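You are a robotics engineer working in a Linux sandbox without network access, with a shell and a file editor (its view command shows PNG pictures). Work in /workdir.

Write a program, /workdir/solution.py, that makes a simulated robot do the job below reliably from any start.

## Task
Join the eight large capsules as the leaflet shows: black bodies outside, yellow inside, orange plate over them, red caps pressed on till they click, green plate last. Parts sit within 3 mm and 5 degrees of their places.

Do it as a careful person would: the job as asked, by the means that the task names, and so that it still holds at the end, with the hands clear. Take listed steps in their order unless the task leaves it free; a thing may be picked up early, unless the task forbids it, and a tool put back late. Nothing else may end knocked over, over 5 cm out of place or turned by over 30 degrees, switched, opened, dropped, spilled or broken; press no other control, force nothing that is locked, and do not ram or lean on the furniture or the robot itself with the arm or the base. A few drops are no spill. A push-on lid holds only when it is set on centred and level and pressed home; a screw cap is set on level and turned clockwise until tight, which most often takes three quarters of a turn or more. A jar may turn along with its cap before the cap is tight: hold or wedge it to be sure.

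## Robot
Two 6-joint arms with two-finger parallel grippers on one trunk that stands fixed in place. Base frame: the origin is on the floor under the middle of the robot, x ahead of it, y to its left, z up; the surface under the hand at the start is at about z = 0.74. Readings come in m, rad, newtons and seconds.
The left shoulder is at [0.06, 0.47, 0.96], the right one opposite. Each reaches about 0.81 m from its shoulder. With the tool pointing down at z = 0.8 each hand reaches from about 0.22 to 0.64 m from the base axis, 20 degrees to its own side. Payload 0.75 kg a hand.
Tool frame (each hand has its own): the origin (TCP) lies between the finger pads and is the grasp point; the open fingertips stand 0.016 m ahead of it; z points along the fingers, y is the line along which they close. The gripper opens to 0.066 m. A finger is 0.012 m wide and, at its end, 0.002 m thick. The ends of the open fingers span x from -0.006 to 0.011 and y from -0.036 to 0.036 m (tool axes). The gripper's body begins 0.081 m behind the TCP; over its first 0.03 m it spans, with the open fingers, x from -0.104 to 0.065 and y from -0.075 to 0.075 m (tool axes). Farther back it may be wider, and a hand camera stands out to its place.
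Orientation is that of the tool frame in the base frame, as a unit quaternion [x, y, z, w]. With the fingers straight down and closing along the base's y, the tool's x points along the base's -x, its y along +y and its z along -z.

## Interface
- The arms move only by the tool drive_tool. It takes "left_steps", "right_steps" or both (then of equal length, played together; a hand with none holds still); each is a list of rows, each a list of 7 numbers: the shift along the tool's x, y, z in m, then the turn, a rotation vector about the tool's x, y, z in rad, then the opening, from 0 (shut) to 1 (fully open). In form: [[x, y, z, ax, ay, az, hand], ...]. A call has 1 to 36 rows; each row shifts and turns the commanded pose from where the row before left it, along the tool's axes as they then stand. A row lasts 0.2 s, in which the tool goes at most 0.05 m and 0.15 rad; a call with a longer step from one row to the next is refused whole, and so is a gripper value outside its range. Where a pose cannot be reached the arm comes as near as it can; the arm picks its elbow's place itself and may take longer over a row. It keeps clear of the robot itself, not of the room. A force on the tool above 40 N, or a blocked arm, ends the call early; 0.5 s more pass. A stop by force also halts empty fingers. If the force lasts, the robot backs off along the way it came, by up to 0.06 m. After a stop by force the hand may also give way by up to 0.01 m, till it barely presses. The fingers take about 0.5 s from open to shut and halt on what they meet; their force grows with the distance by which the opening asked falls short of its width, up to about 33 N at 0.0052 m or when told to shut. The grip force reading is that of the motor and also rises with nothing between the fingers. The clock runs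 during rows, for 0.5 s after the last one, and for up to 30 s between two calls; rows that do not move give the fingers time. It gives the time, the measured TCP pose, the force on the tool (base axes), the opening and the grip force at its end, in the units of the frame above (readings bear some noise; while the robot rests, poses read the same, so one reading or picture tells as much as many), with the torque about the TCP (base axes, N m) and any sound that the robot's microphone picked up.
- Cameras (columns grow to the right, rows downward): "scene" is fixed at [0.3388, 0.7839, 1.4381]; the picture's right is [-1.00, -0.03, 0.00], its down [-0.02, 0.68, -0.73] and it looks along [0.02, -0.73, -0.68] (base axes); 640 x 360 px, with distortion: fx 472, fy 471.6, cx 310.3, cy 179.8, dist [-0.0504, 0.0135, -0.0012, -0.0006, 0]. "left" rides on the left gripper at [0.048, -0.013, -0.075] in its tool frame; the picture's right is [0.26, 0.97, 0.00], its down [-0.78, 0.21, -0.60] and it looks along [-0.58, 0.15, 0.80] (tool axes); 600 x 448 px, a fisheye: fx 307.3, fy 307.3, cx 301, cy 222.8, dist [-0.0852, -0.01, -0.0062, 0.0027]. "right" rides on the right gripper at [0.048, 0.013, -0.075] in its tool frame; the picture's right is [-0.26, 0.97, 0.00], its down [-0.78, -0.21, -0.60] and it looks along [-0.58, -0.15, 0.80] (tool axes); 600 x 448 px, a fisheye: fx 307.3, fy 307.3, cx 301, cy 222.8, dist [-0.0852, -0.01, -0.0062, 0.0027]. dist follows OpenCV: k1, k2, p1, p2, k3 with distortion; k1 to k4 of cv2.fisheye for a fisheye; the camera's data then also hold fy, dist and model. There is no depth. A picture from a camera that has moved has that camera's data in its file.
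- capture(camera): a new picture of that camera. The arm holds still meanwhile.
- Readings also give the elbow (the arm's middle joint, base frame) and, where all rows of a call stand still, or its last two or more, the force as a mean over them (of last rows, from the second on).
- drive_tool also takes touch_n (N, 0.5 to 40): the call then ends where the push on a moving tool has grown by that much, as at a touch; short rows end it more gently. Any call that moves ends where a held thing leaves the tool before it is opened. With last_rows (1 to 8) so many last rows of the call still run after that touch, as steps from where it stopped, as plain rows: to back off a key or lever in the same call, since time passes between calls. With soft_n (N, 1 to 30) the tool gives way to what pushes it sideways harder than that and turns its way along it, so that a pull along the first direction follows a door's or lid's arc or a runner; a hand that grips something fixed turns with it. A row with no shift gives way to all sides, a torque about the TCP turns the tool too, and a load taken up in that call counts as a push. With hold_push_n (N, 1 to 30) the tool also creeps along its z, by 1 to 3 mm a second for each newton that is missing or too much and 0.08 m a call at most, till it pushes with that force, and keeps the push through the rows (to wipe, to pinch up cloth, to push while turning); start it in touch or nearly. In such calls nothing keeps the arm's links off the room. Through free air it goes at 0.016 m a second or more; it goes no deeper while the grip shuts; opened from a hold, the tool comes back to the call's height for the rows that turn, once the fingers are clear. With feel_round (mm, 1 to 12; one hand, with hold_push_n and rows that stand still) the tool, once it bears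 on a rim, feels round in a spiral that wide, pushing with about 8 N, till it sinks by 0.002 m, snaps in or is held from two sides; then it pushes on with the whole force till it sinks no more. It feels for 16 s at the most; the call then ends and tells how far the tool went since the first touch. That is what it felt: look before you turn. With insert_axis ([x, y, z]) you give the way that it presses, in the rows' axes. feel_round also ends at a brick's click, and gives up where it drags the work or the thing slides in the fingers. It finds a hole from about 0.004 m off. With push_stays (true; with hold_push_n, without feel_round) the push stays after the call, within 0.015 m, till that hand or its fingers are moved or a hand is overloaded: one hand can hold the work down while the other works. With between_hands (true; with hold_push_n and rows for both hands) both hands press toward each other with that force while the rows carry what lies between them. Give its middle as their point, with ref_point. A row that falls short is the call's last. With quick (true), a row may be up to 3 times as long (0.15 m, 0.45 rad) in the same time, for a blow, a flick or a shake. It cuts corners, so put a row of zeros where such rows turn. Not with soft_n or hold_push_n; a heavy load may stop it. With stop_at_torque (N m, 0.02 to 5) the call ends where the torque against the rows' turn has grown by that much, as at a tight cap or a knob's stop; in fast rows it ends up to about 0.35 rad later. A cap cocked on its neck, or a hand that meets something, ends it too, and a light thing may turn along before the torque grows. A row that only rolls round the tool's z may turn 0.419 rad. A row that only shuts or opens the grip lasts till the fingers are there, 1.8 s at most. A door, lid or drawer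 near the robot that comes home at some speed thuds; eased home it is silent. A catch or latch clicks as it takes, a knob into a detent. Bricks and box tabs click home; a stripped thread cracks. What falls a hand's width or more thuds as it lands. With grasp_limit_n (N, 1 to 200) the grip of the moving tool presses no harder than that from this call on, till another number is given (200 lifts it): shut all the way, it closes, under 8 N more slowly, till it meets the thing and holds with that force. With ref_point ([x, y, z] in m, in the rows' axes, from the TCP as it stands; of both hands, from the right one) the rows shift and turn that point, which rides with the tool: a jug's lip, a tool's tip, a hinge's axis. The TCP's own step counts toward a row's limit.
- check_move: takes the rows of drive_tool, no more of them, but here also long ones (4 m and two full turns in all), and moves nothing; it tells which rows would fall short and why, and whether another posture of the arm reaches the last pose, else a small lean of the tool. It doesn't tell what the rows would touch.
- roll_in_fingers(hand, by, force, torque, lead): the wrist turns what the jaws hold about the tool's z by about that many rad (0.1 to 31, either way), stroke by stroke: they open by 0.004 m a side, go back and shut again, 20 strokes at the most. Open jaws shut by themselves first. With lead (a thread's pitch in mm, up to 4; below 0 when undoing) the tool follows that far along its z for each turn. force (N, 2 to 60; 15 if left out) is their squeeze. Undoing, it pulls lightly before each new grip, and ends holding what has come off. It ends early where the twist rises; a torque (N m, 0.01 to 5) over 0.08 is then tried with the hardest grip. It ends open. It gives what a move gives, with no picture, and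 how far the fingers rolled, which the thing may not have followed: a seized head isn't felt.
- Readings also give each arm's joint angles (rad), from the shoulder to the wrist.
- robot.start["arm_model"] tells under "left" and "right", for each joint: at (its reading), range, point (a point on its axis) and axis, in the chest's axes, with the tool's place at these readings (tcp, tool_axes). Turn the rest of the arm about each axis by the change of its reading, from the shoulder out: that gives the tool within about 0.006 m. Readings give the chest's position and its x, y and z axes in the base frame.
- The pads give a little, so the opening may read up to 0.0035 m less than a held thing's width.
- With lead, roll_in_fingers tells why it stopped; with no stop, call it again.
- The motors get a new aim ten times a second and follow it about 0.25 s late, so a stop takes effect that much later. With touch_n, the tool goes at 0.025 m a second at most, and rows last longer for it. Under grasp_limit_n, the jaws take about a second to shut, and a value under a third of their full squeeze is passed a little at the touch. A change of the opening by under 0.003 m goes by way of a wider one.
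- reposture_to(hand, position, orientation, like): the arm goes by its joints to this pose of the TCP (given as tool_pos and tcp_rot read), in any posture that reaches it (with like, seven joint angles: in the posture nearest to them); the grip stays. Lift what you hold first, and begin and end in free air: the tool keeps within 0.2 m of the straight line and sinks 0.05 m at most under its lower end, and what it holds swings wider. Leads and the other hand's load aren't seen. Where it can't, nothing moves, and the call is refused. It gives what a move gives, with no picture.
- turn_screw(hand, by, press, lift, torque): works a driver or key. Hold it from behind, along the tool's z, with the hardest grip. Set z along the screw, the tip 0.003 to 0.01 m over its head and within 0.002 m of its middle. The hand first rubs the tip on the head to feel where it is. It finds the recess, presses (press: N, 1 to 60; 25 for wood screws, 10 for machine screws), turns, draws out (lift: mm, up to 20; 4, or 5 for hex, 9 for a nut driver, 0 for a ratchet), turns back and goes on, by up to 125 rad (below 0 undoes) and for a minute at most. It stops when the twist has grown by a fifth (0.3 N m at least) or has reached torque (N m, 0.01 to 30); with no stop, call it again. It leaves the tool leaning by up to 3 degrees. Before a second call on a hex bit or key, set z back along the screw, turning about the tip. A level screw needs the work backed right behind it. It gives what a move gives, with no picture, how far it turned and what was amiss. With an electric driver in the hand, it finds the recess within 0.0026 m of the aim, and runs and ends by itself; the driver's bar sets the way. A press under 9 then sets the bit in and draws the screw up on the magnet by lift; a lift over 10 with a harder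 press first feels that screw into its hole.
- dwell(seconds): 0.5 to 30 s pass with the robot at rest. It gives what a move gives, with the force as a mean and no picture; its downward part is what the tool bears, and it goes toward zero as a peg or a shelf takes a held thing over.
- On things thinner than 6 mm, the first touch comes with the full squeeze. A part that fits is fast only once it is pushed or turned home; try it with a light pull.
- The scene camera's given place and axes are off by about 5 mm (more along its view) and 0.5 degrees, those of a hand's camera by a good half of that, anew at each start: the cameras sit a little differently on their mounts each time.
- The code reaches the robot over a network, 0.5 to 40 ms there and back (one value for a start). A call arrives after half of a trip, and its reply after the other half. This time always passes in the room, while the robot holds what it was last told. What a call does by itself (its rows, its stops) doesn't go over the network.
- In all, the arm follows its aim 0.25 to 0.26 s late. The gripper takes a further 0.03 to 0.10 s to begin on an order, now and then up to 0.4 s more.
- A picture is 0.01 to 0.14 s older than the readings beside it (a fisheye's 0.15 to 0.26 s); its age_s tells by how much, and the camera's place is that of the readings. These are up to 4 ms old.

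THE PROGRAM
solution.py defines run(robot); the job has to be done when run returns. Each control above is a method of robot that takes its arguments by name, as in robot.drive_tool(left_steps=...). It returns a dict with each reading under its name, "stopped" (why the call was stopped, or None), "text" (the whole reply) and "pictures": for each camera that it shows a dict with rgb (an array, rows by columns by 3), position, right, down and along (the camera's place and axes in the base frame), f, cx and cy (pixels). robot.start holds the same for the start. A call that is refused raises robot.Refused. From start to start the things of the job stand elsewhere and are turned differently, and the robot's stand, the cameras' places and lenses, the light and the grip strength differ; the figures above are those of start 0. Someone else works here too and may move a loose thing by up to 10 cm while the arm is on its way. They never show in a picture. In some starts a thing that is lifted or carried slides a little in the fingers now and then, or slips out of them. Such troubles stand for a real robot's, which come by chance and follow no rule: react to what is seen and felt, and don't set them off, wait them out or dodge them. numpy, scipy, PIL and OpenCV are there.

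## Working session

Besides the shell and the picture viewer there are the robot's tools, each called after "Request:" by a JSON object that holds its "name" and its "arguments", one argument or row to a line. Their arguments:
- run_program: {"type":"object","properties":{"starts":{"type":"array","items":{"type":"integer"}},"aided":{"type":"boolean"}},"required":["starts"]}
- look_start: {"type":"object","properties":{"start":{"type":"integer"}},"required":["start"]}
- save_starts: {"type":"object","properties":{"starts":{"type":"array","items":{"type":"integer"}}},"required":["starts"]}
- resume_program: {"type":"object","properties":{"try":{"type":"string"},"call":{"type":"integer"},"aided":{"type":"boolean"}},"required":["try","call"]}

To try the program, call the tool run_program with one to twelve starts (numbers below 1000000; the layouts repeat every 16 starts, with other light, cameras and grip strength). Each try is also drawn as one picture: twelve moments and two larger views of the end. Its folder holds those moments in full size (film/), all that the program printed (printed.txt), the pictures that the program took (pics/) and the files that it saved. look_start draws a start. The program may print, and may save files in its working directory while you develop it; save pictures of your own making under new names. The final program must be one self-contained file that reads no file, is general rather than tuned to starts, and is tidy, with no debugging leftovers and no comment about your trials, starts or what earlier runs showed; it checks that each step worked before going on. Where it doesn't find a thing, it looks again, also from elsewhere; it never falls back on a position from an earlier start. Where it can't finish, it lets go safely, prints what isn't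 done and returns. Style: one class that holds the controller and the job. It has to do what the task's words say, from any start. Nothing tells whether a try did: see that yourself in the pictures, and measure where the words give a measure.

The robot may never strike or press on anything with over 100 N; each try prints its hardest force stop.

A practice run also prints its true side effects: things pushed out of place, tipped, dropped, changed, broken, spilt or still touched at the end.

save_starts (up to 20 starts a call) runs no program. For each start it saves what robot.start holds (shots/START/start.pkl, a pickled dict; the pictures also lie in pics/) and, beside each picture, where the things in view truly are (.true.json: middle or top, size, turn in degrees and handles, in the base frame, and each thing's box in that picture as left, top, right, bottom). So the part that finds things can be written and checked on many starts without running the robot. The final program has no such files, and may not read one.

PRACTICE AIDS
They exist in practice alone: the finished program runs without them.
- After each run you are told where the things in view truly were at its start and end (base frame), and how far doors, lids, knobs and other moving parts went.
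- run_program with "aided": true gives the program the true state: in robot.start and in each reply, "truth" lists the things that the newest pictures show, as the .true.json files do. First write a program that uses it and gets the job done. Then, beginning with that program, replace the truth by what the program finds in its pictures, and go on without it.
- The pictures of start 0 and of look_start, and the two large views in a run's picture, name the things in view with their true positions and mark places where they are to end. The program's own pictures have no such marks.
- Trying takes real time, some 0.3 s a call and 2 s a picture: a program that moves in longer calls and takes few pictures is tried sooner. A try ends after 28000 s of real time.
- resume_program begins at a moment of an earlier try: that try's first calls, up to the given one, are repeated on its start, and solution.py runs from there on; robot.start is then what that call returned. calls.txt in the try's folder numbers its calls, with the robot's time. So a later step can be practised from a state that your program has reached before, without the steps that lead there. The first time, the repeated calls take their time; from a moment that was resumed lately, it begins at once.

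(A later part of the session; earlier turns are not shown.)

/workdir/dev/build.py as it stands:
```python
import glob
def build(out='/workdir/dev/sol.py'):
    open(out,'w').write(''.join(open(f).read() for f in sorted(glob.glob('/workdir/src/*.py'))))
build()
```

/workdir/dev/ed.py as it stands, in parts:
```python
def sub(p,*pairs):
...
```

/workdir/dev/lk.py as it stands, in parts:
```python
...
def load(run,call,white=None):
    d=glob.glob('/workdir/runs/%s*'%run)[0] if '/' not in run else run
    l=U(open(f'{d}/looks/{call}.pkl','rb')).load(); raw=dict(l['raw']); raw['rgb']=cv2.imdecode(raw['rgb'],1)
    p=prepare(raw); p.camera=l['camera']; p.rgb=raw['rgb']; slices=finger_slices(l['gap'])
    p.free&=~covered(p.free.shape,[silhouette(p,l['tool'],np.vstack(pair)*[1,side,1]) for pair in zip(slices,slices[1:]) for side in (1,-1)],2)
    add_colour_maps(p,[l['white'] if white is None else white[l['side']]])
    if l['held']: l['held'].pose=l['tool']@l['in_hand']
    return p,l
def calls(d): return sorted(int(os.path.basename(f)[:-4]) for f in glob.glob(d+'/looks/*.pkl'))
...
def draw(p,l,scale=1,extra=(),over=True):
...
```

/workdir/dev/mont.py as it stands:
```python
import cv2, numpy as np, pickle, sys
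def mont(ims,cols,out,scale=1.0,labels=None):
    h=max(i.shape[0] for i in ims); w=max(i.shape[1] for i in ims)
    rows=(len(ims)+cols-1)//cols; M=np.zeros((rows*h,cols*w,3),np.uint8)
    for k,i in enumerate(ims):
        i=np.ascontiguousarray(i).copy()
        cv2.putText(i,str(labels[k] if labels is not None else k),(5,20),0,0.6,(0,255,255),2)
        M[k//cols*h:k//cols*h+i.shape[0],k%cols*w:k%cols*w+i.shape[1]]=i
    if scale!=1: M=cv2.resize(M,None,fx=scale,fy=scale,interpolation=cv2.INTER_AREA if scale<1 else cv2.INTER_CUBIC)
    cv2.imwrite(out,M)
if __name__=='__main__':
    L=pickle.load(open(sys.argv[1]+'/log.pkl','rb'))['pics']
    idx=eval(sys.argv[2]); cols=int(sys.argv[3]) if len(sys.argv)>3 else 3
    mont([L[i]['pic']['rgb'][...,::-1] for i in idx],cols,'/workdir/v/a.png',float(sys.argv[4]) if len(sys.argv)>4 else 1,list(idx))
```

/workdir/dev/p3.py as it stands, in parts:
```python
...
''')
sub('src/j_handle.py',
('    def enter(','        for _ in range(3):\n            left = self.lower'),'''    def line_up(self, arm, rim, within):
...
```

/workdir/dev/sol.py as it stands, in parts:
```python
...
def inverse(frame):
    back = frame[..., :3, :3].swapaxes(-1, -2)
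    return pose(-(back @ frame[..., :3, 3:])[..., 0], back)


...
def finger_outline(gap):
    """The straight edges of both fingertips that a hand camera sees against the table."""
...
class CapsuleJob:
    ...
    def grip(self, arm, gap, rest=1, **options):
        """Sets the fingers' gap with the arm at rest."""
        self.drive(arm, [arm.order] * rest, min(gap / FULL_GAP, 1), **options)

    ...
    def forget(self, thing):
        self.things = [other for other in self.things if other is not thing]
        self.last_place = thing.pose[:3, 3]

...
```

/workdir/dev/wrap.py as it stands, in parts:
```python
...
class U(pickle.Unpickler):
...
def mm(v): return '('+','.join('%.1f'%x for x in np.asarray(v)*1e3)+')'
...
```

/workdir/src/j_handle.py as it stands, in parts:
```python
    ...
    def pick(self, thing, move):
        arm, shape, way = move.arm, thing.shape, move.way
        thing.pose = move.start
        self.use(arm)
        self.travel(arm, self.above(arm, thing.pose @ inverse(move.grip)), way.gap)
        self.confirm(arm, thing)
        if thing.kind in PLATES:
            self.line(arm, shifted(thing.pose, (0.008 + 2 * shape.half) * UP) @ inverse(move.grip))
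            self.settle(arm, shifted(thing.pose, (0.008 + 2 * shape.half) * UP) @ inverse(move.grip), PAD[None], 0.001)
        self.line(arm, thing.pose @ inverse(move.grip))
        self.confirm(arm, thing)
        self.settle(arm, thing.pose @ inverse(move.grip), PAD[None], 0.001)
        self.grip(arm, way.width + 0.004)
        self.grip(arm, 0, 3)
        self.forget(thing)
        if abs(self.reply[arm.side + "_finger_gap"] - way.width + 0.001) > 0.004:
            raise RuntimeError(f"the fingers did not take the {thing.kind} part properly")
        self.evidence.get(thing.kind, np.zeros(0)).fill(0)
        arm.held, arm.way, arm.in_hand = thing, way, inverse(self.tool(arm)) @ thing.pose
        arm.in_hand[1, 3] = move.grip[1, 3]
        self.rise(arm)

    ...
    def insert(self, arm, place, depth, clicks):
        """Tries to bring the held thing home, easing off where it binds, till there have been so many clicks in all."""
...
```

```bash
cd /workdir && cat src/k_job.py dev/wrap.py dev/lk.py dev/ed.py dev/e18.py dev/e20.py dev/prof.py dev/plan_test.py; ls runs
```

```text
    # ------------------------------------------------------------------------------------------ the steps

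    def is_seated(self, picture, thing, seat):
        """Whether a picture shows a thing at its seat."""
        if thing.kind in PLATES:
            seen = self.fit_plate(picture, thing, [0.001, 0.001, 0.008, 0.04, 0.04, 0.01])
            ends = apply(thing.pose, thing.shape.tips + thing.shape.half * UP) - seat
            return seen and np.abs(ends[:, 2]).max() < 0.0025 and np.linalg.norm(ends.mean(0)) < 0.003
        score, frame = matched(picture, thing.kind, pose(seat), 8)
        return score > 0.4 and np.linalg.norm(frame[:3, 3] - seat) < 0.003

    def unseated(self, steps, picture=None):
        """Those of these steps whose thing shows at its seat neither in the picture nor in further views."""
        for variety in (0, 0, 1, 1, 1)[picture is None:]:
            if steps:
                middle = np.mean([STEPS[k][1] for k in steps], 0)
                picture = picture or self.view(self.nearest_arm(middle), middle, 0.18, variety)
                steps, picture = [k for k in steps if not self.is_seated(picture, self.seated[k], STEPS[k][1])], None
        return steps

    def check_seats(self, steps, picture=None):
        """Looks at what these steps have seated; a step whose thing is not there is to do again."""
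        for k in self.unseated(steps, picture):
            self.seated.pop(k).seated = False
        if any(k not in self.seated for k in steps):
            raise RuntimeError("a part is not in its seat")

    def next_thing(self, kind, seat):
        """The loose thing to take for a seat; one that has gone missing is searched for first."""
        if self.missing(kind) > self.unfound[kind] or all(thing.tries > 2 for thing in self.loose(kind)):
            self.search_for(kind)
        if not self.loose(kind):
            raise RuntimeError(f"no loose {kind} part is in sight")
        return min(self.loose(kind), key=lambda thing: thing.tries + np.linalg.norm(thing.pose[:3, 3] - seat))

    def do_step(self, index):
        """Brings one thing to its seat, by as many moves as that takes."""
        kind, seat, depth = STEPS[index]
        if kind in PLATES and not self.loose(kind):
            self.search_for(kind)
        if kind in PLATES and all(abs(plate.pose[0, 3]) > 0.06 or abs(plate.pose[1, 3]) > 0.17 for plate in self.loose(kind)):
            self.check_seats([k for k in self.seated if STEPS[k][0] in COVERED[kind]])
        thing = self.next_thing(kind, seat)
        thing.tries += 1
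        for _ in range(6):
            self.inspect(thing)
            if thing.shape is not CAP and np.linalg.norm((thing.pose[:3, 3] - seat) * [1, 1, 0.1]) < 0.003:
                return self.finish_step(index, thing)
            move = self.route(thing, seat, depth)
            self.pick(thing, move)
            self.put(move.arm, move)
            if move.final:
                return self.finish_step(index, thing, self.look(move.arm))
        raise RuntimeError(f"the {kind} part gets no nearer to its seat")

    def finish_step(self, index, thing, picture=None):
        """Makes sure that a thing is in its seat; a plate that has stuck on its way there is pressed down."""
        self.seated[index], thing.seated = thing, True
        for _ in range(4 * (thing.kind in PLATES)):
            if not self.unseated([index], picture):
                return
            picture = None
            if np.linalg.norm(thing.pose[:2, 3]) > 0.005 or not self.attempt(self.press_down, thing):
                break
        self.check_seats([index], picture)

    def bring_out(self, thing):
        """Moves a part that would get hemmed in to a station, and has it taken first of its kind."""
        thing.tries = -1
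        self.inspect(thing)
        move = self.route(thing, *next(step[1:] for step in STEPS if step[0] == thing.kind), straight=False)
        self.pick(thing, move)
        self.put(move.arm, move)

    def attempt(self, action, *arguments):
        """Whether an action worked."""
        try:
            action(*arguments)
        except (RuntimeError, self.robot.Refused) as trouble:
            print("setback:", trouble)
            return False
        return True

    def run(self):
        if any(self.attempt(self.begin) for _ in range(3)):
            for thing in [thing for thing in self.things if thing.kind in PARTS and self.gets_hemmed_in(thing)]:
                if not self.attempt(self.bring_out, thing):
                    self.recover()
            for _ in range(len(STEPS) + SPARE_ATTEMPTS):
                if self.steps_left() and not self.attempt(self.do_step, self.steps_left()[0]):
                    self.recover()
        for arm in self.arms:
            self.attempt(self.park, arm)
        left = [f"step {k + 1} ({STEPS[k][0]})" for k in self.steps_left()]
        print("not done: " + ", ".join(left) if left else "done")


def run(robot):
    CapsuleJob(robot).run()
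"""Development wrapper: logging, truth comparison, checkpoints."""
import sys; sys.path.insert(0,'/workdir/dev')
from sol import *
import sol, pickle, json, os, re, time, glob, io, traceback
np.set_printoptions(suppress=True,linewidth=200,precision=1)
OS={0:(.47,.01),3:(.47,.01),6:(.47,.01),1:(.52,.11),2:(.52,-.04),4:(.52,-.04),9:(.52,-.04),5:(.57,.11),7:(.47,-.09),11:(.47,-.09),8:(.52,.06),10:(.52,.06),12:(.52,.06),13:(.52,-.09),14:(.57,.01),15:(.52,.01)}
KIND={'large charcoal capsule body':'black','large turmeric capsule body':'yellow','large red cap':'red','large middle plate':'orange','large capping plate':'green'}
LOG=open('dev.log','w',buffering=1) if re.search(r'start\d+',os.getcwd()) else sys.stdout
class Spy:
    def __init__(s,robot,n=0): s.robot=robot; s.start=robot.start; s.n=n; s.truth=None; s.raw=None; s.t=robot.start.get('time',0); s.pic=0; s.last=robot.start
    def __getattr__(s,name):
        if name=='Refused': return s.robot.Refused
        def f(**k):
            r=getattr(s.robot,name)(**k); s.n+=1; s.t=r.get('time',s.t); s.last=r
            if name=='capture': s.raw=r['pictures'][k['camera']]; s.truth=r.get('truth'); s.pic+=1
            extra=[l for l in r['text'].split('\n') if not re.match(r'(time|left|right|chest|truth)',l)] if name!='capture' else []
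            if extra and extra!=['heard: snap']: print('   #%d'%s.n,extra,file=LOG)
            return r
        return f
class P(pickle.Pickler):
    def persistent_id(s,o):
        for k,v in SHAPES.items():
            if o is v: return k
class U(pickle.Unpickler):
    def persistent_load(s,k): return SHAPES[k]
def mm(v): return '('+','.join('%.1f'%x for x in np.asarray(v)*1e3)+')'
class Dev(CapsuleJob):
    stop_after=99
    def __init__(s,robot):
        s.start_no=int(re.search(r'start(\d+)',os.getcwd()).group(1)); s.resumed=False
        if robot.start['time']>0.5:
            for f in sorted(glob.glob(f'/workdir/runs/*_start{s.start_no}/state_*.pkl'),reverse=True):
                if abs(float(f.split('_t')[-1][:-4])-robot.start['time'])<0.06: break
            else: raise Exception('no state for time %s'%robot.start['time'])
            s.__dict__.update(U(open(f,'rb')).load()); s.robot=Spy(robot,int(f.split('state_')[-1].split('_')[0])); s.reply=robot.start; s.resumed=True
        else: super().__init__(Spy(robot))
        s.O=np.r_[OS[s.start_no%16],0]; os.makedirs('looks',exist_ok=True)
    def say(s,*a): print('%4d %5.0f'%(s.robot.n,s.robot.t),*a,file=LOG)
    def checkpoint(s):
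        P(open('state_%d_t%.2f.pkl'%(s.robot.n,s.robot.t),'wb')).dump({k:v for k,v in s.__dict__.items() if k not in ('robot','reply')})
    def true(s,thing,frame=None):
        frame=thing.pose if frame is None else frame
        c=[t for t in s.robot.truth or [] if KIND.get(t['name'])==thing.kind]
        if not c: return ''
        t=min(c,key=lambda t:np.linalg.norm(t['centre']-s.O-frame[:3,3]))
        return 'true-est%s tilt %d/%d'%(mm(t['centre']-s.O-frame[:3,3]),t['tilt'],np.degrees(tilt_of(frame)))
    def begin(s):
        if s.resumed: return
        super().begin(); s.say('base err',mm(inverse(s.base)[:3,3]-s.O),'things',' '.join('%s%s'%(t.kind[0],tuple((t.pose[:2,3]*1e3).round().astype(int).tolist())) for t in s.things))
    def look(s,arm):
        p=super().look(arm); s.last_look=None
        P(open('looks/%d.pkl'%s.robot.n,'wb')).dump(dict(raw={**s.robot.raw,'rgb':cv2.imencode('.png',s.robot.raw['rgb'])[1]},camera=p.camera,tool=s.tool(arm),side=arm.side,truth=s.robot.truth,gap=s.reply[arm.side+'_finger_gap'],O=s.O,white=np.median(arm.whites or [(5.35,.1,.03)],0),things=s.things,held=arm.held,in_hand=getattr(arm,'in_hand',None),caller=sys._getframe(1).f_code.co_name))
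        f=s.fits.get('look')
        if f is not None and s.robot.n>40 and (f.score<15 or np.linalg.norm(f.step[:3])>0.003): s.say('   look sc %d sh %.2f step'%(f.score,f.share),mm(f.step[:3]))
        return p
    @property
    def fits(s): return FITS
    def do_step(s,i):
        s.checkpoint()
        if i>=s.stop_after: raise KeyboardInterrupt
        s.say('STEP',i,STEPS[i][0]); super().do_step(i); s.say('  seated',s.true(s.seated[i],pose(STEPS[i][1])))
    def inspect(s,thing):
        super().inspect(thing); t=thing; s.say('  inspect',mm(t.pose[:3,3]),'lead %.2f'%t.lead,s.true(t))
    def route(s,*a,**k):
        m=super().route(*a,**k); tool=m.start@inverse(m.grip)
        s.say('  route',m.arm.side,'cost %.1f'%m.cost,'final' if m.final else 'via '+mm(m.places[0][:3,3]),'pitch %d'%np.degrees(np.arcsin(-tool[2,0]))); return m
    def confirm(s,arm,thing):
        before=thing.pose[:3,3].copy()
        try: super().confirm(arm,thing)
        finally: s.say('  confirm',s.score(thing),'moved',mm(thing.pose[:3,3]-before),s.true(thing))
    def score(s,thing):
        f=FITS.get('fit_plate'); return ('sc %d sh %.2f'%(f.score,f.share) if f else '') if thing.kind in PLATES else 'sc %.2f'%FITS.get('matched',0)
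    def measure_hold(s,arm):
        before=arm.in_hand.copy(); super().measure_hold(arm); th=s.carried(arm)[0]; f=FITS.get('fit_plate' if th.kind in PLATES else 'measure_hold')
        d=difference(before,arm.in_hand)
        s.say('  hold gap %.1f sc %d sh %.2f'%(s.reply[arm.side+'_finger_gap']*1e3,f.score,f.share),'chg',mm(d[:3]),np.degrees(d[3:]),s.true(th))
    def settle(s,arm,tool,points,within,axis=UP):
        n=s.robot.n; super().settle(arm,tool,points,within,axis); s.say('  settle n',s.robot.n-n,mm((apply(s.tool(arm),points)-apply(tool,points)).mean(0)))
    def press_down(s,plate):
        s.say('  PRESS',mm(plate.pose[:3,3]),'tilt %.1f'%np.degrees(tilt_of(plate.pose))); super().press_down(plate)
    def lower(s,arm,place,depth,beyond):
        s.trace=[]; c=s.clicks; left=super().lower(arm,place,depth,beyond); s.say('  lower left %.1f'%(left*1e3),'click'*(s.clicks-c),' '.join(s.trace)); return left
    def is_seated(s,p,thing,seat):
        ok=super().is_seated(p,thing,seat)
        if not ok or thing.kind in PLATES: s.say('  is_seated',ok,s.score(thing),s.true(thing,pose(seat)))
        return ok
    def attempt(s,action,*a):
        def act(*a):
            try: action(*a)
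            except Exception as e: s.say('SETBACK',getattr(action,'__name__',''),e); raise
        return super().attempt(act,*a)
    def check_grip(s,arm):
        super().check_grip(arm)
        if sys._getframe(1).f_code.co_name=='lower':
            f=sys._getframe(1).f_locals; s.trace.append('%s%.0f'%(mm((s.tool(arm)@arm.in_hand-f['place'])[:3,3]),s.reply[arm.side+'_wrist_force'][2]))
    def search_for(s,kind):
        s.say('SEARCH',kind); super().search_for(kind); s.say('  found',[mm(t.pose[:3,3]) for t in s.loose(kind)])
    def bring_out(s,thing):
        s.say('EARLY',thing.kind); super().bring_out(thing)
FITS={}
def tap(name):
    inner=getattr(sol,name)
    def f(*a,**k):
        r=inner(*a,**k); FITS['matched' if name=='matched' else sys._getframe(1).f_code.co_name]=r[0] if name=='matched' else r; return r
    setattr(sol,name,f)
for name in ('fit','search','matched'): tap(name)
sol.SPARE_ATTEMPTS=6
sol.print=lambda *a: print(*a) if a[0][:4] in ("done","not ") else None
def run(robot,stop_after=99):
    job=Dev(robot); job.stop_after=stop_after
    try: job.run()
    except KeyboardInterrupt: print('halted')
    except Exception: traceback.print_exc(file=LOG); raise
"""lk.py RUN call,call,... [cols scale crop] : overlays of believed things on looks"""
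import build,sys
from wrap import *
from mont import mont
def load(run,call,white=None):
    d=glob.glob('/workdir/runs/%s*'%run)[0] if '/' not in run else run
    l=U(open(f'{d}/looks/{call}.pkl','rb')).load(); raw=dict(l['raw']); raw['rgb']=cv2.imdecode(raw['rgb'],1)
    p=prepare(raw); p.camera=l['camera']; p.rgb=raw['rgb']; slices=finger_slices(l['gap'])
    p.free&=~covered(p.free.shape,[silhouette(p,l['tool'],np.vstack(pair)*[1,side,1]) for pair in zip(slices,slices[1:]) for side in (1,-1)],2)
    add_colour_maps(p,[l['white'] if white is None else white[l['side']]])
    if l['held']: l['held'].pose=l['tool']@l['in_hand']
    return p,l
def calls(d): return sorted(int(os.path.basename(f)[:-4]) for f in glob.glob(d+'/looks/*.pkl'))
def whites(d):
    W={'left':[],'right':[]}
    for c in calls(d)[:14]:
        p,l=load(d,c); W[l['side']]+=board_colour(p)
    return {k:np.median(v,0) for k,v in W.items()}
def draw(p,l,scale=1,extra=(),over=True):
    im=cv2.resize(p.rgb,None,fx=scale,fy=scale,interpolation=cv2.INTER_CUBIC)
    def poly(px,c): cv2.polylines(im,[np.rint(((px+.5)*scale-.5)*16).astype(np.int32)],True,c,1,cv2.LINE_AA,4)
    if over:
        for t in l['things']+([l['held']] if l['held'] else [])+list(extra):
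            if unit(apply(inverse(p.camera),t.pose[:3,3]))[2]<0.4: continue
            if t.kind in PLATES:
                for q in pixels_of(p,apply(t.pose,t.shape.edges[:,:3])): cv2.circle(im,tuple(np.rint((q+.5)*scale-.5).astype(int).tolist()),1,(0,255,255),-1)
            else: poly(silhouette(p,t.pose,t.shape.hull),(0,255,255))
    return im
if __name__=='__main__':
    cv2.imwrite('/workdir/v/a.png',np.zeros((8,8),np.uint8))
    a=sys.argv; cols=int(a[3]) if len(a)>3 else 2; sc=float(a[4]) if len(a)>4 else 1; crop=eval(a[5]) if len(a)>5 else None; ims=[]
    for c in a[2].split(','):
        p,l=load(a[1],c.strip('n')); im=draw(p,l,sc,over='n' not in c)
        if crop: x0,y0,x1,y1=(int(v*sc) for v in crop); im=im[y0:y1,x0:x1].copy()
        cv2.putText(im,c,(4,14),0,0.5,(255,0,255),1); ims.append(im)
    while len(ims)%cols: ims.append(ims[0]*0)
    cv2.imwrite('/workdir/v/a.png',np.vstack([np.hstack(ims[i:i+cols]) for i in range(0,len(ims),cols)])[...,::-1])
def sub(p,*pairs):
    s=open('/workdir/'+p).read()
    for a,b in zip(pairs[::2],pairs[1::2]):
        if isinstance(a,tuple):
            i=s.index(a[0]); j=s.index(a[1],i) if a[1] else len(s); s=s[:i]+b+s[j:]
        else:
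            assert s.count(a)==1,(p,a,s.count(a)); s=s.replace(a,b)
    open('/workdir/'+p,'w').write(s)
"""in-hand errors vs truth, in the tool's and world axes"""
from lk import *
for d in sorted(sum((glob.glob('/workdir/runs/%s*'%r) for r in sys.argv[1].split(',')),[])):
    prev=None; n=0; out=[]
    for c in calls(d):
        l=U(open(f'{d}/looks/{c}.pkl','rb')).load()
        if l['caller']!='measure_hold': prev=None; continue
        h=l['held']; est=l['tool']@l['in_hand']
        T=[t for t in l['truth'] or [] if KIND.get(t['name'])==h.kind]
        if not T: continue
        t=min(T,key=lambda t:np.linalg.norm(t['centre']-l['O']-est[:3,3])); e=t['centre']-l['O']-est[:3,3]
        if np.linalg.norm(e)>0.02: continue
        now=inverse(l['tool'])[:3,:3]@(t['centre']-l['O']-l['tool'][:3,3]); n+=prev is None
        ref=l['in_hand'][:3,3] if prev is None else prev; ch=now-ref
        if np.linalg.norm(ch)>0.003: out.append('%d%s %s world%s tool%s tilt%d/%d gap%.1f'%(c,'*' if prev is None else '',h.kind,mm(l['tool'][:3,:3]@ch),mm(ch),t['tilt'],np.degrees(tilt_of(est)),l['gap']*1e3))
        prev=now
    print(d[-11:],n,'picks'); print('\n'.join('   '+o for o in out[:9]))
from lk import *
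ims=[]
for run,c in eval(sys.argv[1]):
    p,l=load(run,c); h=l['held']; l['things']=[]; u,v=pixels_of(p,h.pose[:3,3]).astype(int); r=50
    im=draw(p,l,2)[2*(v-r):2*(v+r),2*(u-r):2*(u+r)]; m=cv2.resize((p.maps[h.kind]*255*(0.6+0.4*p.free)+40*~p.free).clip(0,255)[v-r:v+r,u-r:u+r],None,fx=2,fy=2).astype(np.uint8)
    ims.append(np.vstack([im,np.dstack([m]*3)]))
cv2.imwrite('/workdir/v/a.png',np.hstack(ims)[...,::-1])
from lk import *
import cProfile,pstats
d='/workdir/runs/022_start12'
job=Dev.__new__(Dev); job.__dict__.update(U(open(glob.glob(d+'/state_408_*')[0],'rb')).load()); job.robot=SimpleNamespace(n=0,t=0,truth=None); job.O=np.zeros(3); job.last_place=np.zeros(3)
def tm(name,f):
    t=time.process_time(); r=f(); print(name,'%.2f'%(time.process_time()-t)); return r
pr=cProfile.Profile(); pr.enable()
p,l=tm('load',lambda:load(d,412))
tm('observe',lambda:job.observe(p))
th=min(job.loose('red'),key=lambda t:np.linalg.norm(t.pose[:2,3]-[.029,-.185]))
tm('route',lambda:CapsuleJob.route(job,th,STEPS[10][1],.014))
arm=job.arms[1]
tm('vantage',lambda:job.vantage(arm,th.pose[:3,3],.15))
tm('skyline',job.skyline); tm('margins',job.margins)
tm('search',lambda:sol.search(p,inverse(p.camera),rim_outline(LANDMARKS),np.diag([.002]*3+[.005]*3),p.camera[:3,3]))
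pr.disable(); s=io.StringIO(); pstats.Stats(pr,stream=s).sort_stats('tottime').print_stats(10); print('\n'.join(x[:150] for x in s.getvalue().split('\n')[6:18]))
from off import *
import json
from multiprocessing import Pool
OS={0:(.47,.01),3:(.47,.01),6:(.47,.01),1:(.52,.11),2:(.52,-.04),4:(.52,-.04),9:(.52,-.04),5:(.57,.11),7:(.47,-.09),11:(.47,-.09),8:(.52,.06),10:(.52,.06),12:(.52,.06),13:(.52,-.09),14:(.57,.01),15:(.52,.01)}
KIND={'large charcoal capsule body':'black','large turmeric capsule body':'yellow','large red cap':'red','large middle plate':'orange','large capping plate':'green'}
CC=pickle.load(open('/workdir/dev/pics.pkl','rb'))
def world(n):
    job=CapsuleJob(Fake(n)); O=np.r_[OS[n],0]; job.base=inverse(pose(O)); job.ground=job.surroundings()
    ts=[t for c in ('scene','left','right') for t in json.load(open(f'/workdir/shots/{n}/pics/000_{c}.true.json'))['things']]
    ts+=[t for l in CC if l['tag']=='005' and l['run'].endswith('start%d'%n) for t in l['truth'] or []]
    for t in ts:
        k=KIND[t['name']]; c=t['centre']-O
        if any(np.linalg.norm(c-o.pose[:3,3])<0.004 for o in job.things): continue
        if k in PARTS: job.add_thing(k,pose(c,part_turn(np.radians(t['yaw']),np.radians(t['tilt']))),0.1)
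        else: job.add_thing(k,pose(c if t['tilt']<2 else c+0.004*UP,spin(2,np.radians(t['yaw']+90))),0.1)
    return job
def test(n):
    job=world(n); out=f'{n} {OS[n]} ';t0=time.time()
    for th in [t for t in job.things if t.kind in PARTS and job.gets_hemmed_in(t)]:
        try:
            m=job.route(th,*next(s[1:] for s in STEPS if s[0]==th.kind),False); cs=job.pose_costs(m.arm,m.places@inverse(m.grip),job.margins(th),m.way.release)+m.extras
            out+='[early %s%s %.1f] '%(th.kind[0],(th.pose[:2,3]*1e3).round(),m.cost); th.pose=m.places[cs.argmin()]
        except RuntimeError: out+='[earlyFAIL] '
    for kind,seat,depth in STEPS:
        c=sorted(job.loose(kind),key=lambda t:np.linalg.norm(t.pose[:3,3]-seat))
        if not c: out+='- '; continue
        th=c[0]; out+=kind[0]+('' if tilt_of(th.pose)<.1 else '(%d)'%np.degrees(tilt_of(th.pose)))
        for _ in range(5):
            try: m=job.route(th,seat,depth)
            except RuntimeError: out+='FAIL%s'%(th.pose[:3,3]*1e3).round(); job.forget(th); break
            job.working=m.arm.side
            cs=job.pose_costs(m.arm,m.places@inverse(m.grip),job.margins(th),m.way.release)+m.extras; th.pose=m.places[cs.argmin()]
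            out+=m.arm.side[0].upper()+'%.1f'%m.cost
            if th.kind=='red' and tilt_of(th.pose)<.5 and tilt_of(th.pose)>.05: out+='~%d'%np.degrees(tilt_of(th.pose)); th.pose=pose(th.pose[:3,3]-(rest_height(CAP,th.pose[:3,:3])-CAP.half)*UP)
            if m.final: break
        th.seated=True; out+=' '
    return out+' %ds'%(time.time()-t0)
if __name__=='__main__':
    with Pool(2) as p:
        for o in p.imap(test,eval(sys.argv[1])): print(o,flush=True)
002_start0
003_start0
004_start0
005_start1
005_start11
005_start12
005_start13
005_start14
005_start3
005_start5
005_start6
005_start7
006_start0
007_start0
008_start0
009_start0
010_start0
011_start0
012_start0
013_start0
014_start0
015_start0
016_start0
017_start0
018_start14
019_start14
020_start0
021_start0
022_start12
022_start13
022_start5
023_start12
024_start10
024_start13
024_start14
024_start3
024_start4
024_start5
025_start14
025_start5
```

```bash
cd /workdir && python - <<'E'
import sys; sys.path.insert(0,'dev')
from ed import sub
sub('src/j_handle.py','''        self.grip(arm, 0, 3)
        self.forget(thing)''','''        self.grip(arm, 0, 6, grasp_limit_n=5)
        self.grip(arm, 0, 3, grasp_limit_n=200)
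        self.forget(thing)''')
E
cd dev && python build.py && python e18.py 024 | cut -c1-150 | head -70
```

```text
024_start10 5 picks
   49* red world(-1.0,0.2,3.7) tool(1.6,-0.1,-3.5) tilt2/0 gap15.5
024_start13 9 picks

024_start14 23 picks
   352* red world(2.6,2.6,1.5) tool(3.8,-0.5,1.2) tilt4/0 gap15.3
   457 red world(-1.1,0.4,-2.8) tool(-2.6,0.1,1.7) tilt1/0 gap15.5
   536* red world(0.6,0.4,9.0) tool(5.2,-0.4,-7.4) tilt2/0 gap15.7
   828* red world(-2.3,-1.7,6.3) tool(5.1,-0.7,-4.6) tilt5/0 gap15.5
   850* red world(0.6,-0.3,3.5) tool(2.3,-0.6,-2.6) tilt0/0 gap15.8
   1029* red world(-0.2,0.0,4.8) tool(3.1,0.2,-3.6) tilt2/0 gap15.6
   1287* red world(0.2,-0.5,3.3) tool(1.8,0.3,-2.8) tilt1/0 gap15.7
/024_start3 16 picks
   623* red world(-2.2,-0.4,3.0) tool(3.1,-0.1,-2.0) tilt1/0 gap15.7
/024_start4 16 picks
   677* red world(0.0,0.2,4.2) tool(1.9,0.1,-3.7) tilt1/0 gap15.4
/024_start5 20 picks
   340* red world(-1.2,1.3,8.4) tool(3.3,0.3,-7.9) tilt4/0 gap15.6
   1214* red world(1.1,2.4,2.2) tool(-1.5,-0.7,-2.9) tilt112/116 gap15.7
   1234* red world(0.8,-2.8,7.4) tool(1.2,0.1,-7.8) tilt6/0 gap15.9
```

```bash
cd /workdir && grep -n "SETBACK" runs/024_start*/dev.log | cut -c1-170 | head -70
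```

```text
runs/024_start10/dev.log:58: 212   419 SETBACK do_step the yellow part is not where it was seen
runs/024_start10/dev.log:62: 223   437 SETBACK do_step the yellow part is not where it was seen
runs/024_start10/dev.log:64: 232   454 SETBACK do_step the yellow part is not where it was seen
runs/024_start10/dev.log:66: 241   473 SETBACK do_step the yellow part is not where it was seen
runs/024_start10/dev.log:70: 250   489 SETBACK do_step the yellow part is not where it was seen
runs/024_start10/dev.log:74: 288   609 SETBACK do_step the yellow part is not where it was seen
runs/024_start10/dev.log:78: 313   670 SETBACK do_step the yellow part is not where it was seen
runs/024_start10/dev.log:80: 320   680 SETBACK do_step the yellow part is not where it was seen
runs/024_start10/dev.log:82: 329   697 SETBACK do_step the yellow part is not where it was seen
runs/024_start10/dev.log:84: 340   728 SETBACK do_step the yellow part is not where it was seen
runs/024_start10/dev.log:86: 343   732 SETBACK do_step the yellow part is not where it was seen
runs/024_start10/dev.log:93: 350   743 SETBACK do_step the yellow part has moved
runs/024_start10/dev.log:97: 362   767 SETBACK do_step the yellow part is not where it was seen
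runs/024_start10/dev.log:99: 369   782 SETBACK do_step the yellow part is not where it was seen
runs/024_start10/dev.log:101: 372   786 SETBACK do_step the yellow part is not where it was seen
runs/024_start10/dev.log:103: 375   790 SETBACK do_step the yellow part is not where it was seen
runs/024_start10/dev.log:107: 380   798 SETBACK do_step the yellow part is not where it was seen
runs/024_start10/dev.log:112: 387   809 SETBACK do_step the yellow part has moved
runs/024_start10/dev.log:114: 392   818 SETBACK do_step the yellow part is not where it was seen
runs/024_start10/dev.log:116: 399   832 SETBACK do_step the yellow part is not where it was seen
runs/024_start13/dev.log:8:  44    98 SETBACK bring_out the red part has moved
runs/024_start13/dev.log:99: 281   474 SETBACK do_step there is no way to take the black part
runs/024_start13/dev.log:126: 347   577 SETBACK do_step there is no way to take the black part
runs/024_start13/dev.log:130: 350   581 SETBACK do_step there is no way to take the black part
runs/024_start13/dev.log:134: 386   689 SETBACK do_step the black part is not where it was seen
runs/024_start13/dev.log:141: 424   782 SETBACK do_step there is no way to take the black part
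runs/024_start13/dev.log:150: 469   928 SETBACK do_step there is no way to take the black part
runs/024_start13/dev.log:159: 513  1066 SETBACK do_step there is no way to take the black part
runs/024_start13/dev.log:168: 557  1210 SETBACK do_step there is no way to take the black part
runs/024_start13/dev.log:176: 604  1365 SETBACK do_step there is no way to take the black part
runs/024_start13/dev.log:184: 646  1504 SETBACK do_step there is no way to take the black part
runs/024_start13/dev.log:193: 689  1636 SETBACK do_step there is no way to take the black part
runs/024_start13/dev.log:201: 734  1783 SETBACK do_step there is no way to take the black part
runs/024_start13/dev.log:209: 782  1943 SETBACK do_step there is no way to take the black part
runs/024_start13/dev.log:217: 825  2072 SETBACK do_step there is no way to take the black part
runs/024_start13/dev.log:225: 866  2204 SETBACK do_step there is no way to take the black part
runs/024_start13/dev.log:233: 909  2333 SETBACK do_step there is no way to take the black part
runs/024_start13/dev.log:241: 952  2464 SETBACK do_step there is no way to take the black part
runs/024_start14/dev.log:199: 489   792 SETBACK do_step the red part sits badly in the hand
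runs/024_start14/dev.log:202: 491   794 SETBACK set_aside the red part sits badly in the hand
runs/024_start14/dev.log:204: 497   806 SETBACK do_step the right camera cannot get over that place
runs/024_start14/dev.log:288: 803  1196 SETBACK do_step the red part does not go into its place
runs/024_start14/dev.log:357: 979  1421 SETBACK do_step the red part does not go into its place
runs/024_start14/dev.log:440:1267  1796 SETBACK do_step the red part does not go into its place
runs/024_start14/dev.log:442:1269  1798 SETBACK set_aside the red part sits badly in the hand
runs/024_start14/dev.log:493:1393  1935 SETBACK do_step the red part does not go into its place
runs/024_start14/dev.log:495:1395  1936 SETBACK set_aside the red part sits badly in the hand
runs/024_start14/dev.log:564:1565  2152 SETBACK do_step the red part does not go into its place
runs/024_start14/dev.log:566:1567  2153 SETBACK set_aside the red part sits badly in the hand
runs/024_start14/dev.log:593:1632  2234 SETBACK do_step the right camera cannot get over that place
runs/024_start14/dev.log:600:1638  2250 SETBACK do_step the red part has moved
runs/024_start3/dev.log:63: 203   414 SETBACK do_step the yellow part is not where it was seen
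runs/024_start3/dev.log:67: 220   453 SETBACK do_step the yellow part is not where it was seen
runs/024_start3/dev.log:71: 227   467 SETBACK do_step the yellow part is not where it was seen
runs/024_start3/dev.log:75: 252   531 SETBACK do_step the yellow part is not where it was seen
runs/024_start3/dev.log:81: 290   640 SETBACK do_step no loose yellow part is in sight
runs/024_start3/dev.log:85: 316   704 SETBACK do_step the yellow part is not where it was seen
runs/024_start3/dev.log:87: 319   708 SETBACK do_step the yellow part is not where it was seen
runs/024_start3/dev.log:89: 322   712 SETBACK do_step the yellow part is not where it was seen
runs/024_start3/dev.log:91: 331   732 SETBACK do_step the yellow part is not where it was seen
runs/024_start3/dev.log:95: 336   742 SETBACK do_step the yellow part is not where it was seen
runs/024_start3/dev.log:424: 731  1354 SETBACK do_step the red part has moved
runs/024_start3/dev.log:498: 788  1479 SETBACK do_step the red part has moved
runs/024_start4/dev.log:3:  41    97 SETBACK bring_out the red part is not where it was seen
runs/024_start4/dev.log:202: 576   914 SETBACK do_step the red part does not go into its place
runs/024_start4/dev.log:244: 660  1008 SETBACK set_aside the red part does not go into its place
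runs/024_start5/dev.log:187: 598   883 SETBACK do_step the red part does not go into its place
runs/024_start5/dev.log:285: 914  1298 SETBACK do_step the red part does not go into its place
runs/024_start5/dev.log:287: 916  1300 SETBACK set_aside the red part sits badly in the hand
runs/024_start5/dev.log:335:1062  1496 SETBACK do_step the red part does not go into its place
```

```bash
cd /workdir/dev && python e20.py "[('024_start4',473),('024_start4',477),('024_start5',340),('024_start5',343),('024_start14',536),('024_start14',457)]" && cp ../v/a.png ../v/b.png && python - <<'E'
from lk import *
for r in ('024_start3','024_start10','024_start13','024_start5'):
    d=glob.glob('/workdir/runs/'+r)[0]; o=[]
    for c in calls(d):
        l=U(open(f'{d}/looks/{c}.pkl','rb')).load()
        if l['caller']=='measure_hold' and l['held'].kind in('black','yellow'): o.append('%d%s'%(c,l['held'].kind[0]))
    print(r,' '.join(o))
E
```

```text
024_start3 99y 102y 104y 141y 143y 145y 178y 182y 184y 375y 378y 380y 406b 409b 411b 441b 444b 446b 454b 456b 485b 487b 489b 508b 510b 512b
024_start10 107y 109y 111y 133y 135y 137y 168y 171y 173y 410y 412y 414y
024_start13 60y 62y 64y 94y 96y 98y 127y 129y 131y 161y 164y 166y 195b 197b 199b 223b 225b 227b 258b 260b 262b 294b 296b 298b 326b 329b 331b
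024_start5 53y 55y 57y 82y 84y 86y 110y 113y 115y 144y 147y 149y 177b 181b 183b 210b 212b 214b 240b 242b 244b 271b 274b 276b
```

View /workdir/v/b.png

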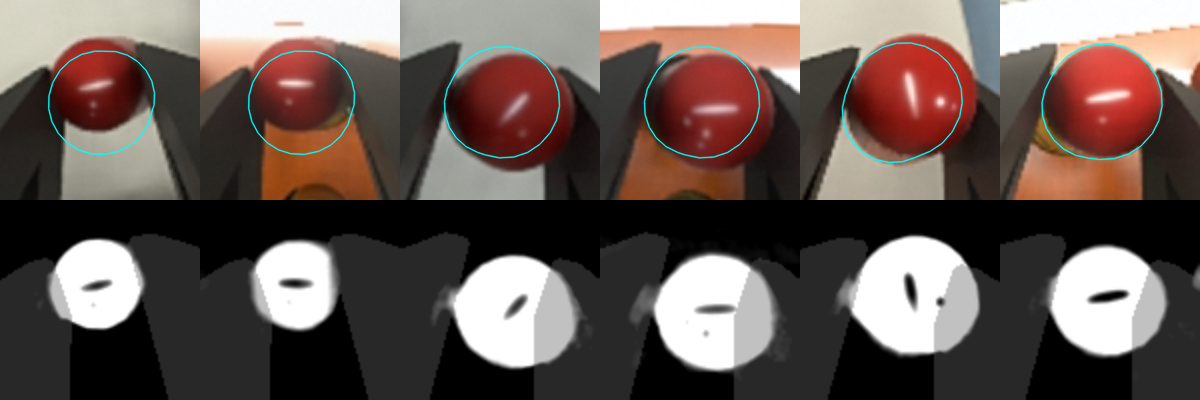

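```bash
cd /workdir/dev && python e20.py "[('024_start3',406),('024_start3',409),('024_start3',444),('024_start13',197),('024_start13',262),('024_start5',212),('024_start5',271)]" && cp ../v/a.png ../v/b.png && python e20.py "[('024_start3',99),('024_start3',104),('024_start10',107),('024_start10',137),('024_start13',62),('024_start5',55),('024_start5',144)]" && python -c "
import cv2,numpy as np
cv2.imwrite('/workdir/v/a.png',np.vstack([cv2.imread('/workdir/v/b.png'),cv2.imread('/workdir/v/a.png')]))"; grep -h "hold" ../runs/024_start3/dev.log | head -30 | cut -c1-140
```

```text
  52   116   hold gap 15.7 sc 25 sh 0.54 chg (0.0,0.1,0.7) [0. 0. 0.] true-est(-0.4,0.6,0.8) tilt 0/0
  54   122   hold gap 15.5 sc 24 sh 0.51 chg (-0.3,-0.0,0.3) [-0. -0. -0.] true-est(0.1,0.3,0.7) tilt 0/0
  56   124   hold gap 15.5 sc 15 sh 0.33 chg (-0.2,-0.0,0.2) [-0.  0. -0.] true-est(0.7,-0.3,1.0) tilt 1/1
  99   226   hold gap 12.5 sc 2 sh 0.05 chg (-0.0,0.0,0.0) [ 0.  0. -0.] true-est(-0.2,-0.5,0.9) tilt 1/0
 102   241   hold gap 12.5 sc 2 sh 0.06 chg (0.0,0.0,0.0) [-0.  0.  0.] true-est(1.9,-1.7,0.8) tilt 0/0
 104   243   hold gap 12.5 sc 3 sh 0.06 chg (0.0,0.0,0.0) [0. 0. 0.] true-est(1.3,-1.2,1.0) tilt 1/0
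 141   299   hold gap 12.8 sc 2 sh 0.05 chg (0.0,0.0,0.0) [-0. -0. -0.] true-est(1.1,-2.6,-0.4) tilt 1/0
 143   302   hold gap 12.8 sc 3 sh 0.08 chg (0.0,0.0,0.0) [ 0.  0. -0.] true-est(1.6,-2.8,0.6) tilt 1/0
 145   303   hold gap 12.8 sc 2 sh 0.05 chg (0.0,0.0,0.0) [ 0.  0. -0.] true-est(1.0,-2.7,0.4) tilt 1/1
 178   356   hold gap 13.0 sc 20 sh 0.43 chg (1.7,-0.0,0.7) [ 0.  -0.2  0. ] true-est(-0.2,-0.1,-0.1) tilt 0/0
 182   373   hold gap 13.0 sc 23 sh 0.49 chg (-0.5,0.0,0.1) [ 0.  -0.1  0. ] true-est(0.1,1.0,0.3) tilt 1/0
 184   375   hold gap 13.0 sc 19 sh 0.41 chg (-0.1,-0.0,0.0) [-0. -0. -0.] true-est(0.1,0.3,0.9) tilt 1/0
 375   836   hold gap 12.7 sc 2 sh 0.05 chg (0.0,0.0,0.0) [0. 0. 0.] true-est(0.9,0.8,0.2) tilt 1/0
 378   845   hold gap 12.6 sc 2 sh 0.06 chg (0.0,0.0,0.0) [ 0.  0. -0.] true-est(-1.8,-0.3,-1.5) tilt 1/0
 380   846   hold gap 12.6 sc 2 sh 0.05 chg (0.0,0.0,0.0) [-0. -0.  0.] true-est(-1.8,-0.8,-0.7) tilt 1/0
 406   880   hold gap 12.9 sc 2 sh 0.05 chg (0.0,-0.0,0.0) [-0.  0.  0.] true-est(0.9,0.8,1.0) tilt 1/0
 409   890   hold gap 12.8 sc 3 sh 0.07 chg (0.0,0.0,0.0) [0. 0. 0.] true-est(-1.9,-0.6,-0.6) tilt 0/0
 411   891   hold gap 12.8 sc 2 sh 0.06 chg (0.0,-0.0,0.0) [-0.  0.  0.] true-est(-1.9,-0.5,-0.1) tilt 0/0
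 441   936   hold gap 12.8 sc 3 sh 0.07 chg (0.0,0.0,0.0) [ 0. -0. -0.] true-est(2.3,-1.3,-0.5) tilt 2/0
 444   946   hold gap 12.8 sc 2 sh 0.05 chg (0.0,0.0,0.0) [ 0.  0. -0.] true-est(0.1,-2.9,-0.2) tilt 1/0
 446   948   hold gap 12.8 sc 2 sh 0.06 chg (0.0,0.0,0.0) [ 0. -0. -0.] true-est(-0.8,-2.4,-0.2) tilt 1/0
 454   956   hold gap 12.8 sc 3 sh 0.08 chg (0.0,0.0,0.0) [ 0.  0. -0.] true-est(-1.0,-2.4,0.3) tilt 1/0
 456   958   hold gap 12.8 sc 4 sh 0.09 chg (0.0,0.0,0.0) [-0. -0.  0.] true-est(-0.5,-2.8,0.8) tilt 0/0
 485   997   hold gap 12.7 sc 3 sh 0.06 chg (0.0,-0.0,0.0) [-0.  0. -0.] true-est(0.1,2.0,0.2) tilt 1/0
 487  1004   hold gap 12.7 sc 2 sh 0.05 chg (0.0,0.0,0.0) [ 0. -0. -0.] true-est(1.5,-0.8,-0.3) tilt 0/0
 489  1006   hold gap 12.7 sc 6 sh 0.13 chg (0.0,0.0,0.0) [-0.  0.  0.] true-est(1.6,-1.5,-0.5) tilt 1/0
 508  1027   hold gap 12.8 sc 3 sh 0.07 chg (0.0,0.0,-0.0) [ 0.  0. -0.] true-est(1.0,-0.5,-0.0) tilt 1/0
 510  1031   hold gap 12.8 sc 4 sh 0.10 chg (0.0,0.0,-0.0) [0. 0. 0.] true-est(0.7,-0.3,-1.1) tilt 2/0
 512  1033   hold gap 12.8 sc 3 sh 0.07 chg (0.0,0.0,0.0) [-0.  0. -0.] true-est(0.6,-0.8,-0.5) tilt 1/0
 547  1084   hold gap 56.9 sc 51 sh 0.38 chg (1.2,1.3,-0.1) [-0.   0.  -0.1] true-est(0.9,-0.1,-0.0) tilt 0/0
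```

View /workdir/v/a.png

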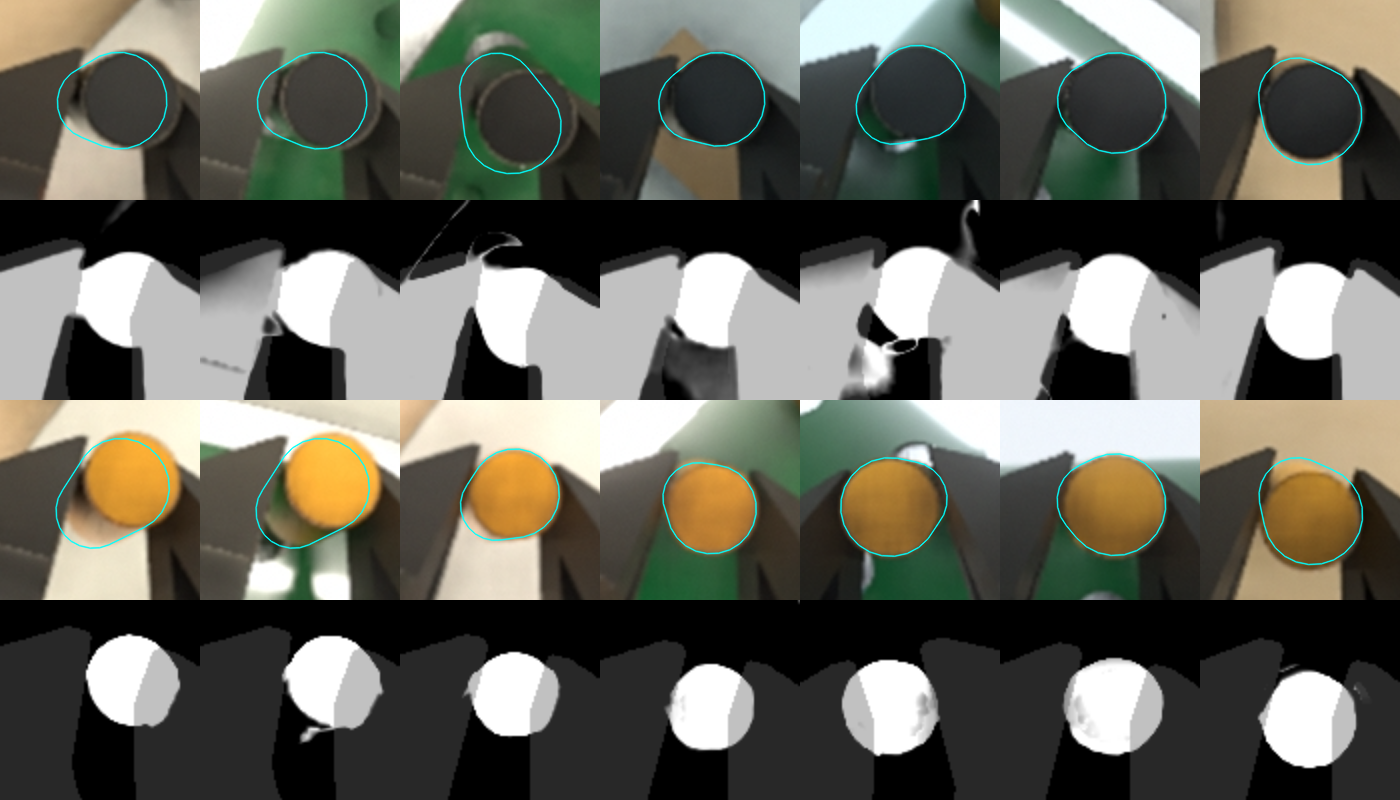

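```bash
cd /workdir/dev && cat > e21.py <<'E'
from lk import *
ims=[]
for run,c in eval(sys.argv[1]):
    p,l=load(run,c); mount=inverse(l['tool'])@l['camera']
    e=finger_outline(l['gap'])(p,inverse(mount)); im=draw(p,l,2,over=False)
    for q in e.pixels: cv2.circle(im,tuple(np.rint((q+.5)*2-.5).astype(int).tolist()),1,(0,255,255),-1)
    f=sol.fit(p,inverse(mount),finger_outline(l['gap']),np.diag([.003]*3+[.005]*3),mount[:3,3],blurs=(10, 7, 5, 3, 2, 1.2, 0.8, 0.6))
    print(run,c,l['side'],'gap %.1f'%(l['gap']*1e3),mm(mount[:3,3]),'refit share %.2f'%f.share,mm(f.step[:3]),mm(f.step[3:]))
    ims.append(im[300:800,250:1000])
while len(ims)%2: ims.append(ims[0]*0)
cv2.imwrite('/workdir/v/a.png',np.vstack([np.hstack(ims[i:i+2]) for i in range(0,len(ims),2)])[...,::-1])
E
ls ../runs/024_start3/looks | sort -n | head -20 | tr '\n' ' '; python e21.py "[('024_start3',c) for c in calls('/workdir/runs/024_start3')[7:10]]+[('024_start3',406)]"
```

```text
6.pkl 9.pkl 12.pkl 14.pkl 16.pkl 18.pkl 20.pkl 24.pkl 27.pkl 30.pkl 32.pkl 34.pkl 36.pkl 38.pkl 41.pkl 44.pkl 46.pkl 52.pkl 54.pkl 56.pkl 024_start3 24 left gap 66.0 (48.8,-11.7,-74.2) refit share 0.47 (1.6,1.7,0.2) (0.2,0.2,-0.7)
024_start3 27 left gap 32.9 (47.5,-14.6,-75.0) refit share 0.56 (0.1,-0.0,-0.2) (0.6,-0.2,-0.4)
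024_start3 30 left gap 66.1 (47.5,-14.6,-75.0) refit share 0.88 (-2.1,1.4,5.2) (0.6,0.5,-0.3)
024_start3 406 left gap 12.9 (47.5,-14.6,-75.0) refit share 0.43 (-0.3,0.8,0.6) (-0.3,-0.2,0.1)
```

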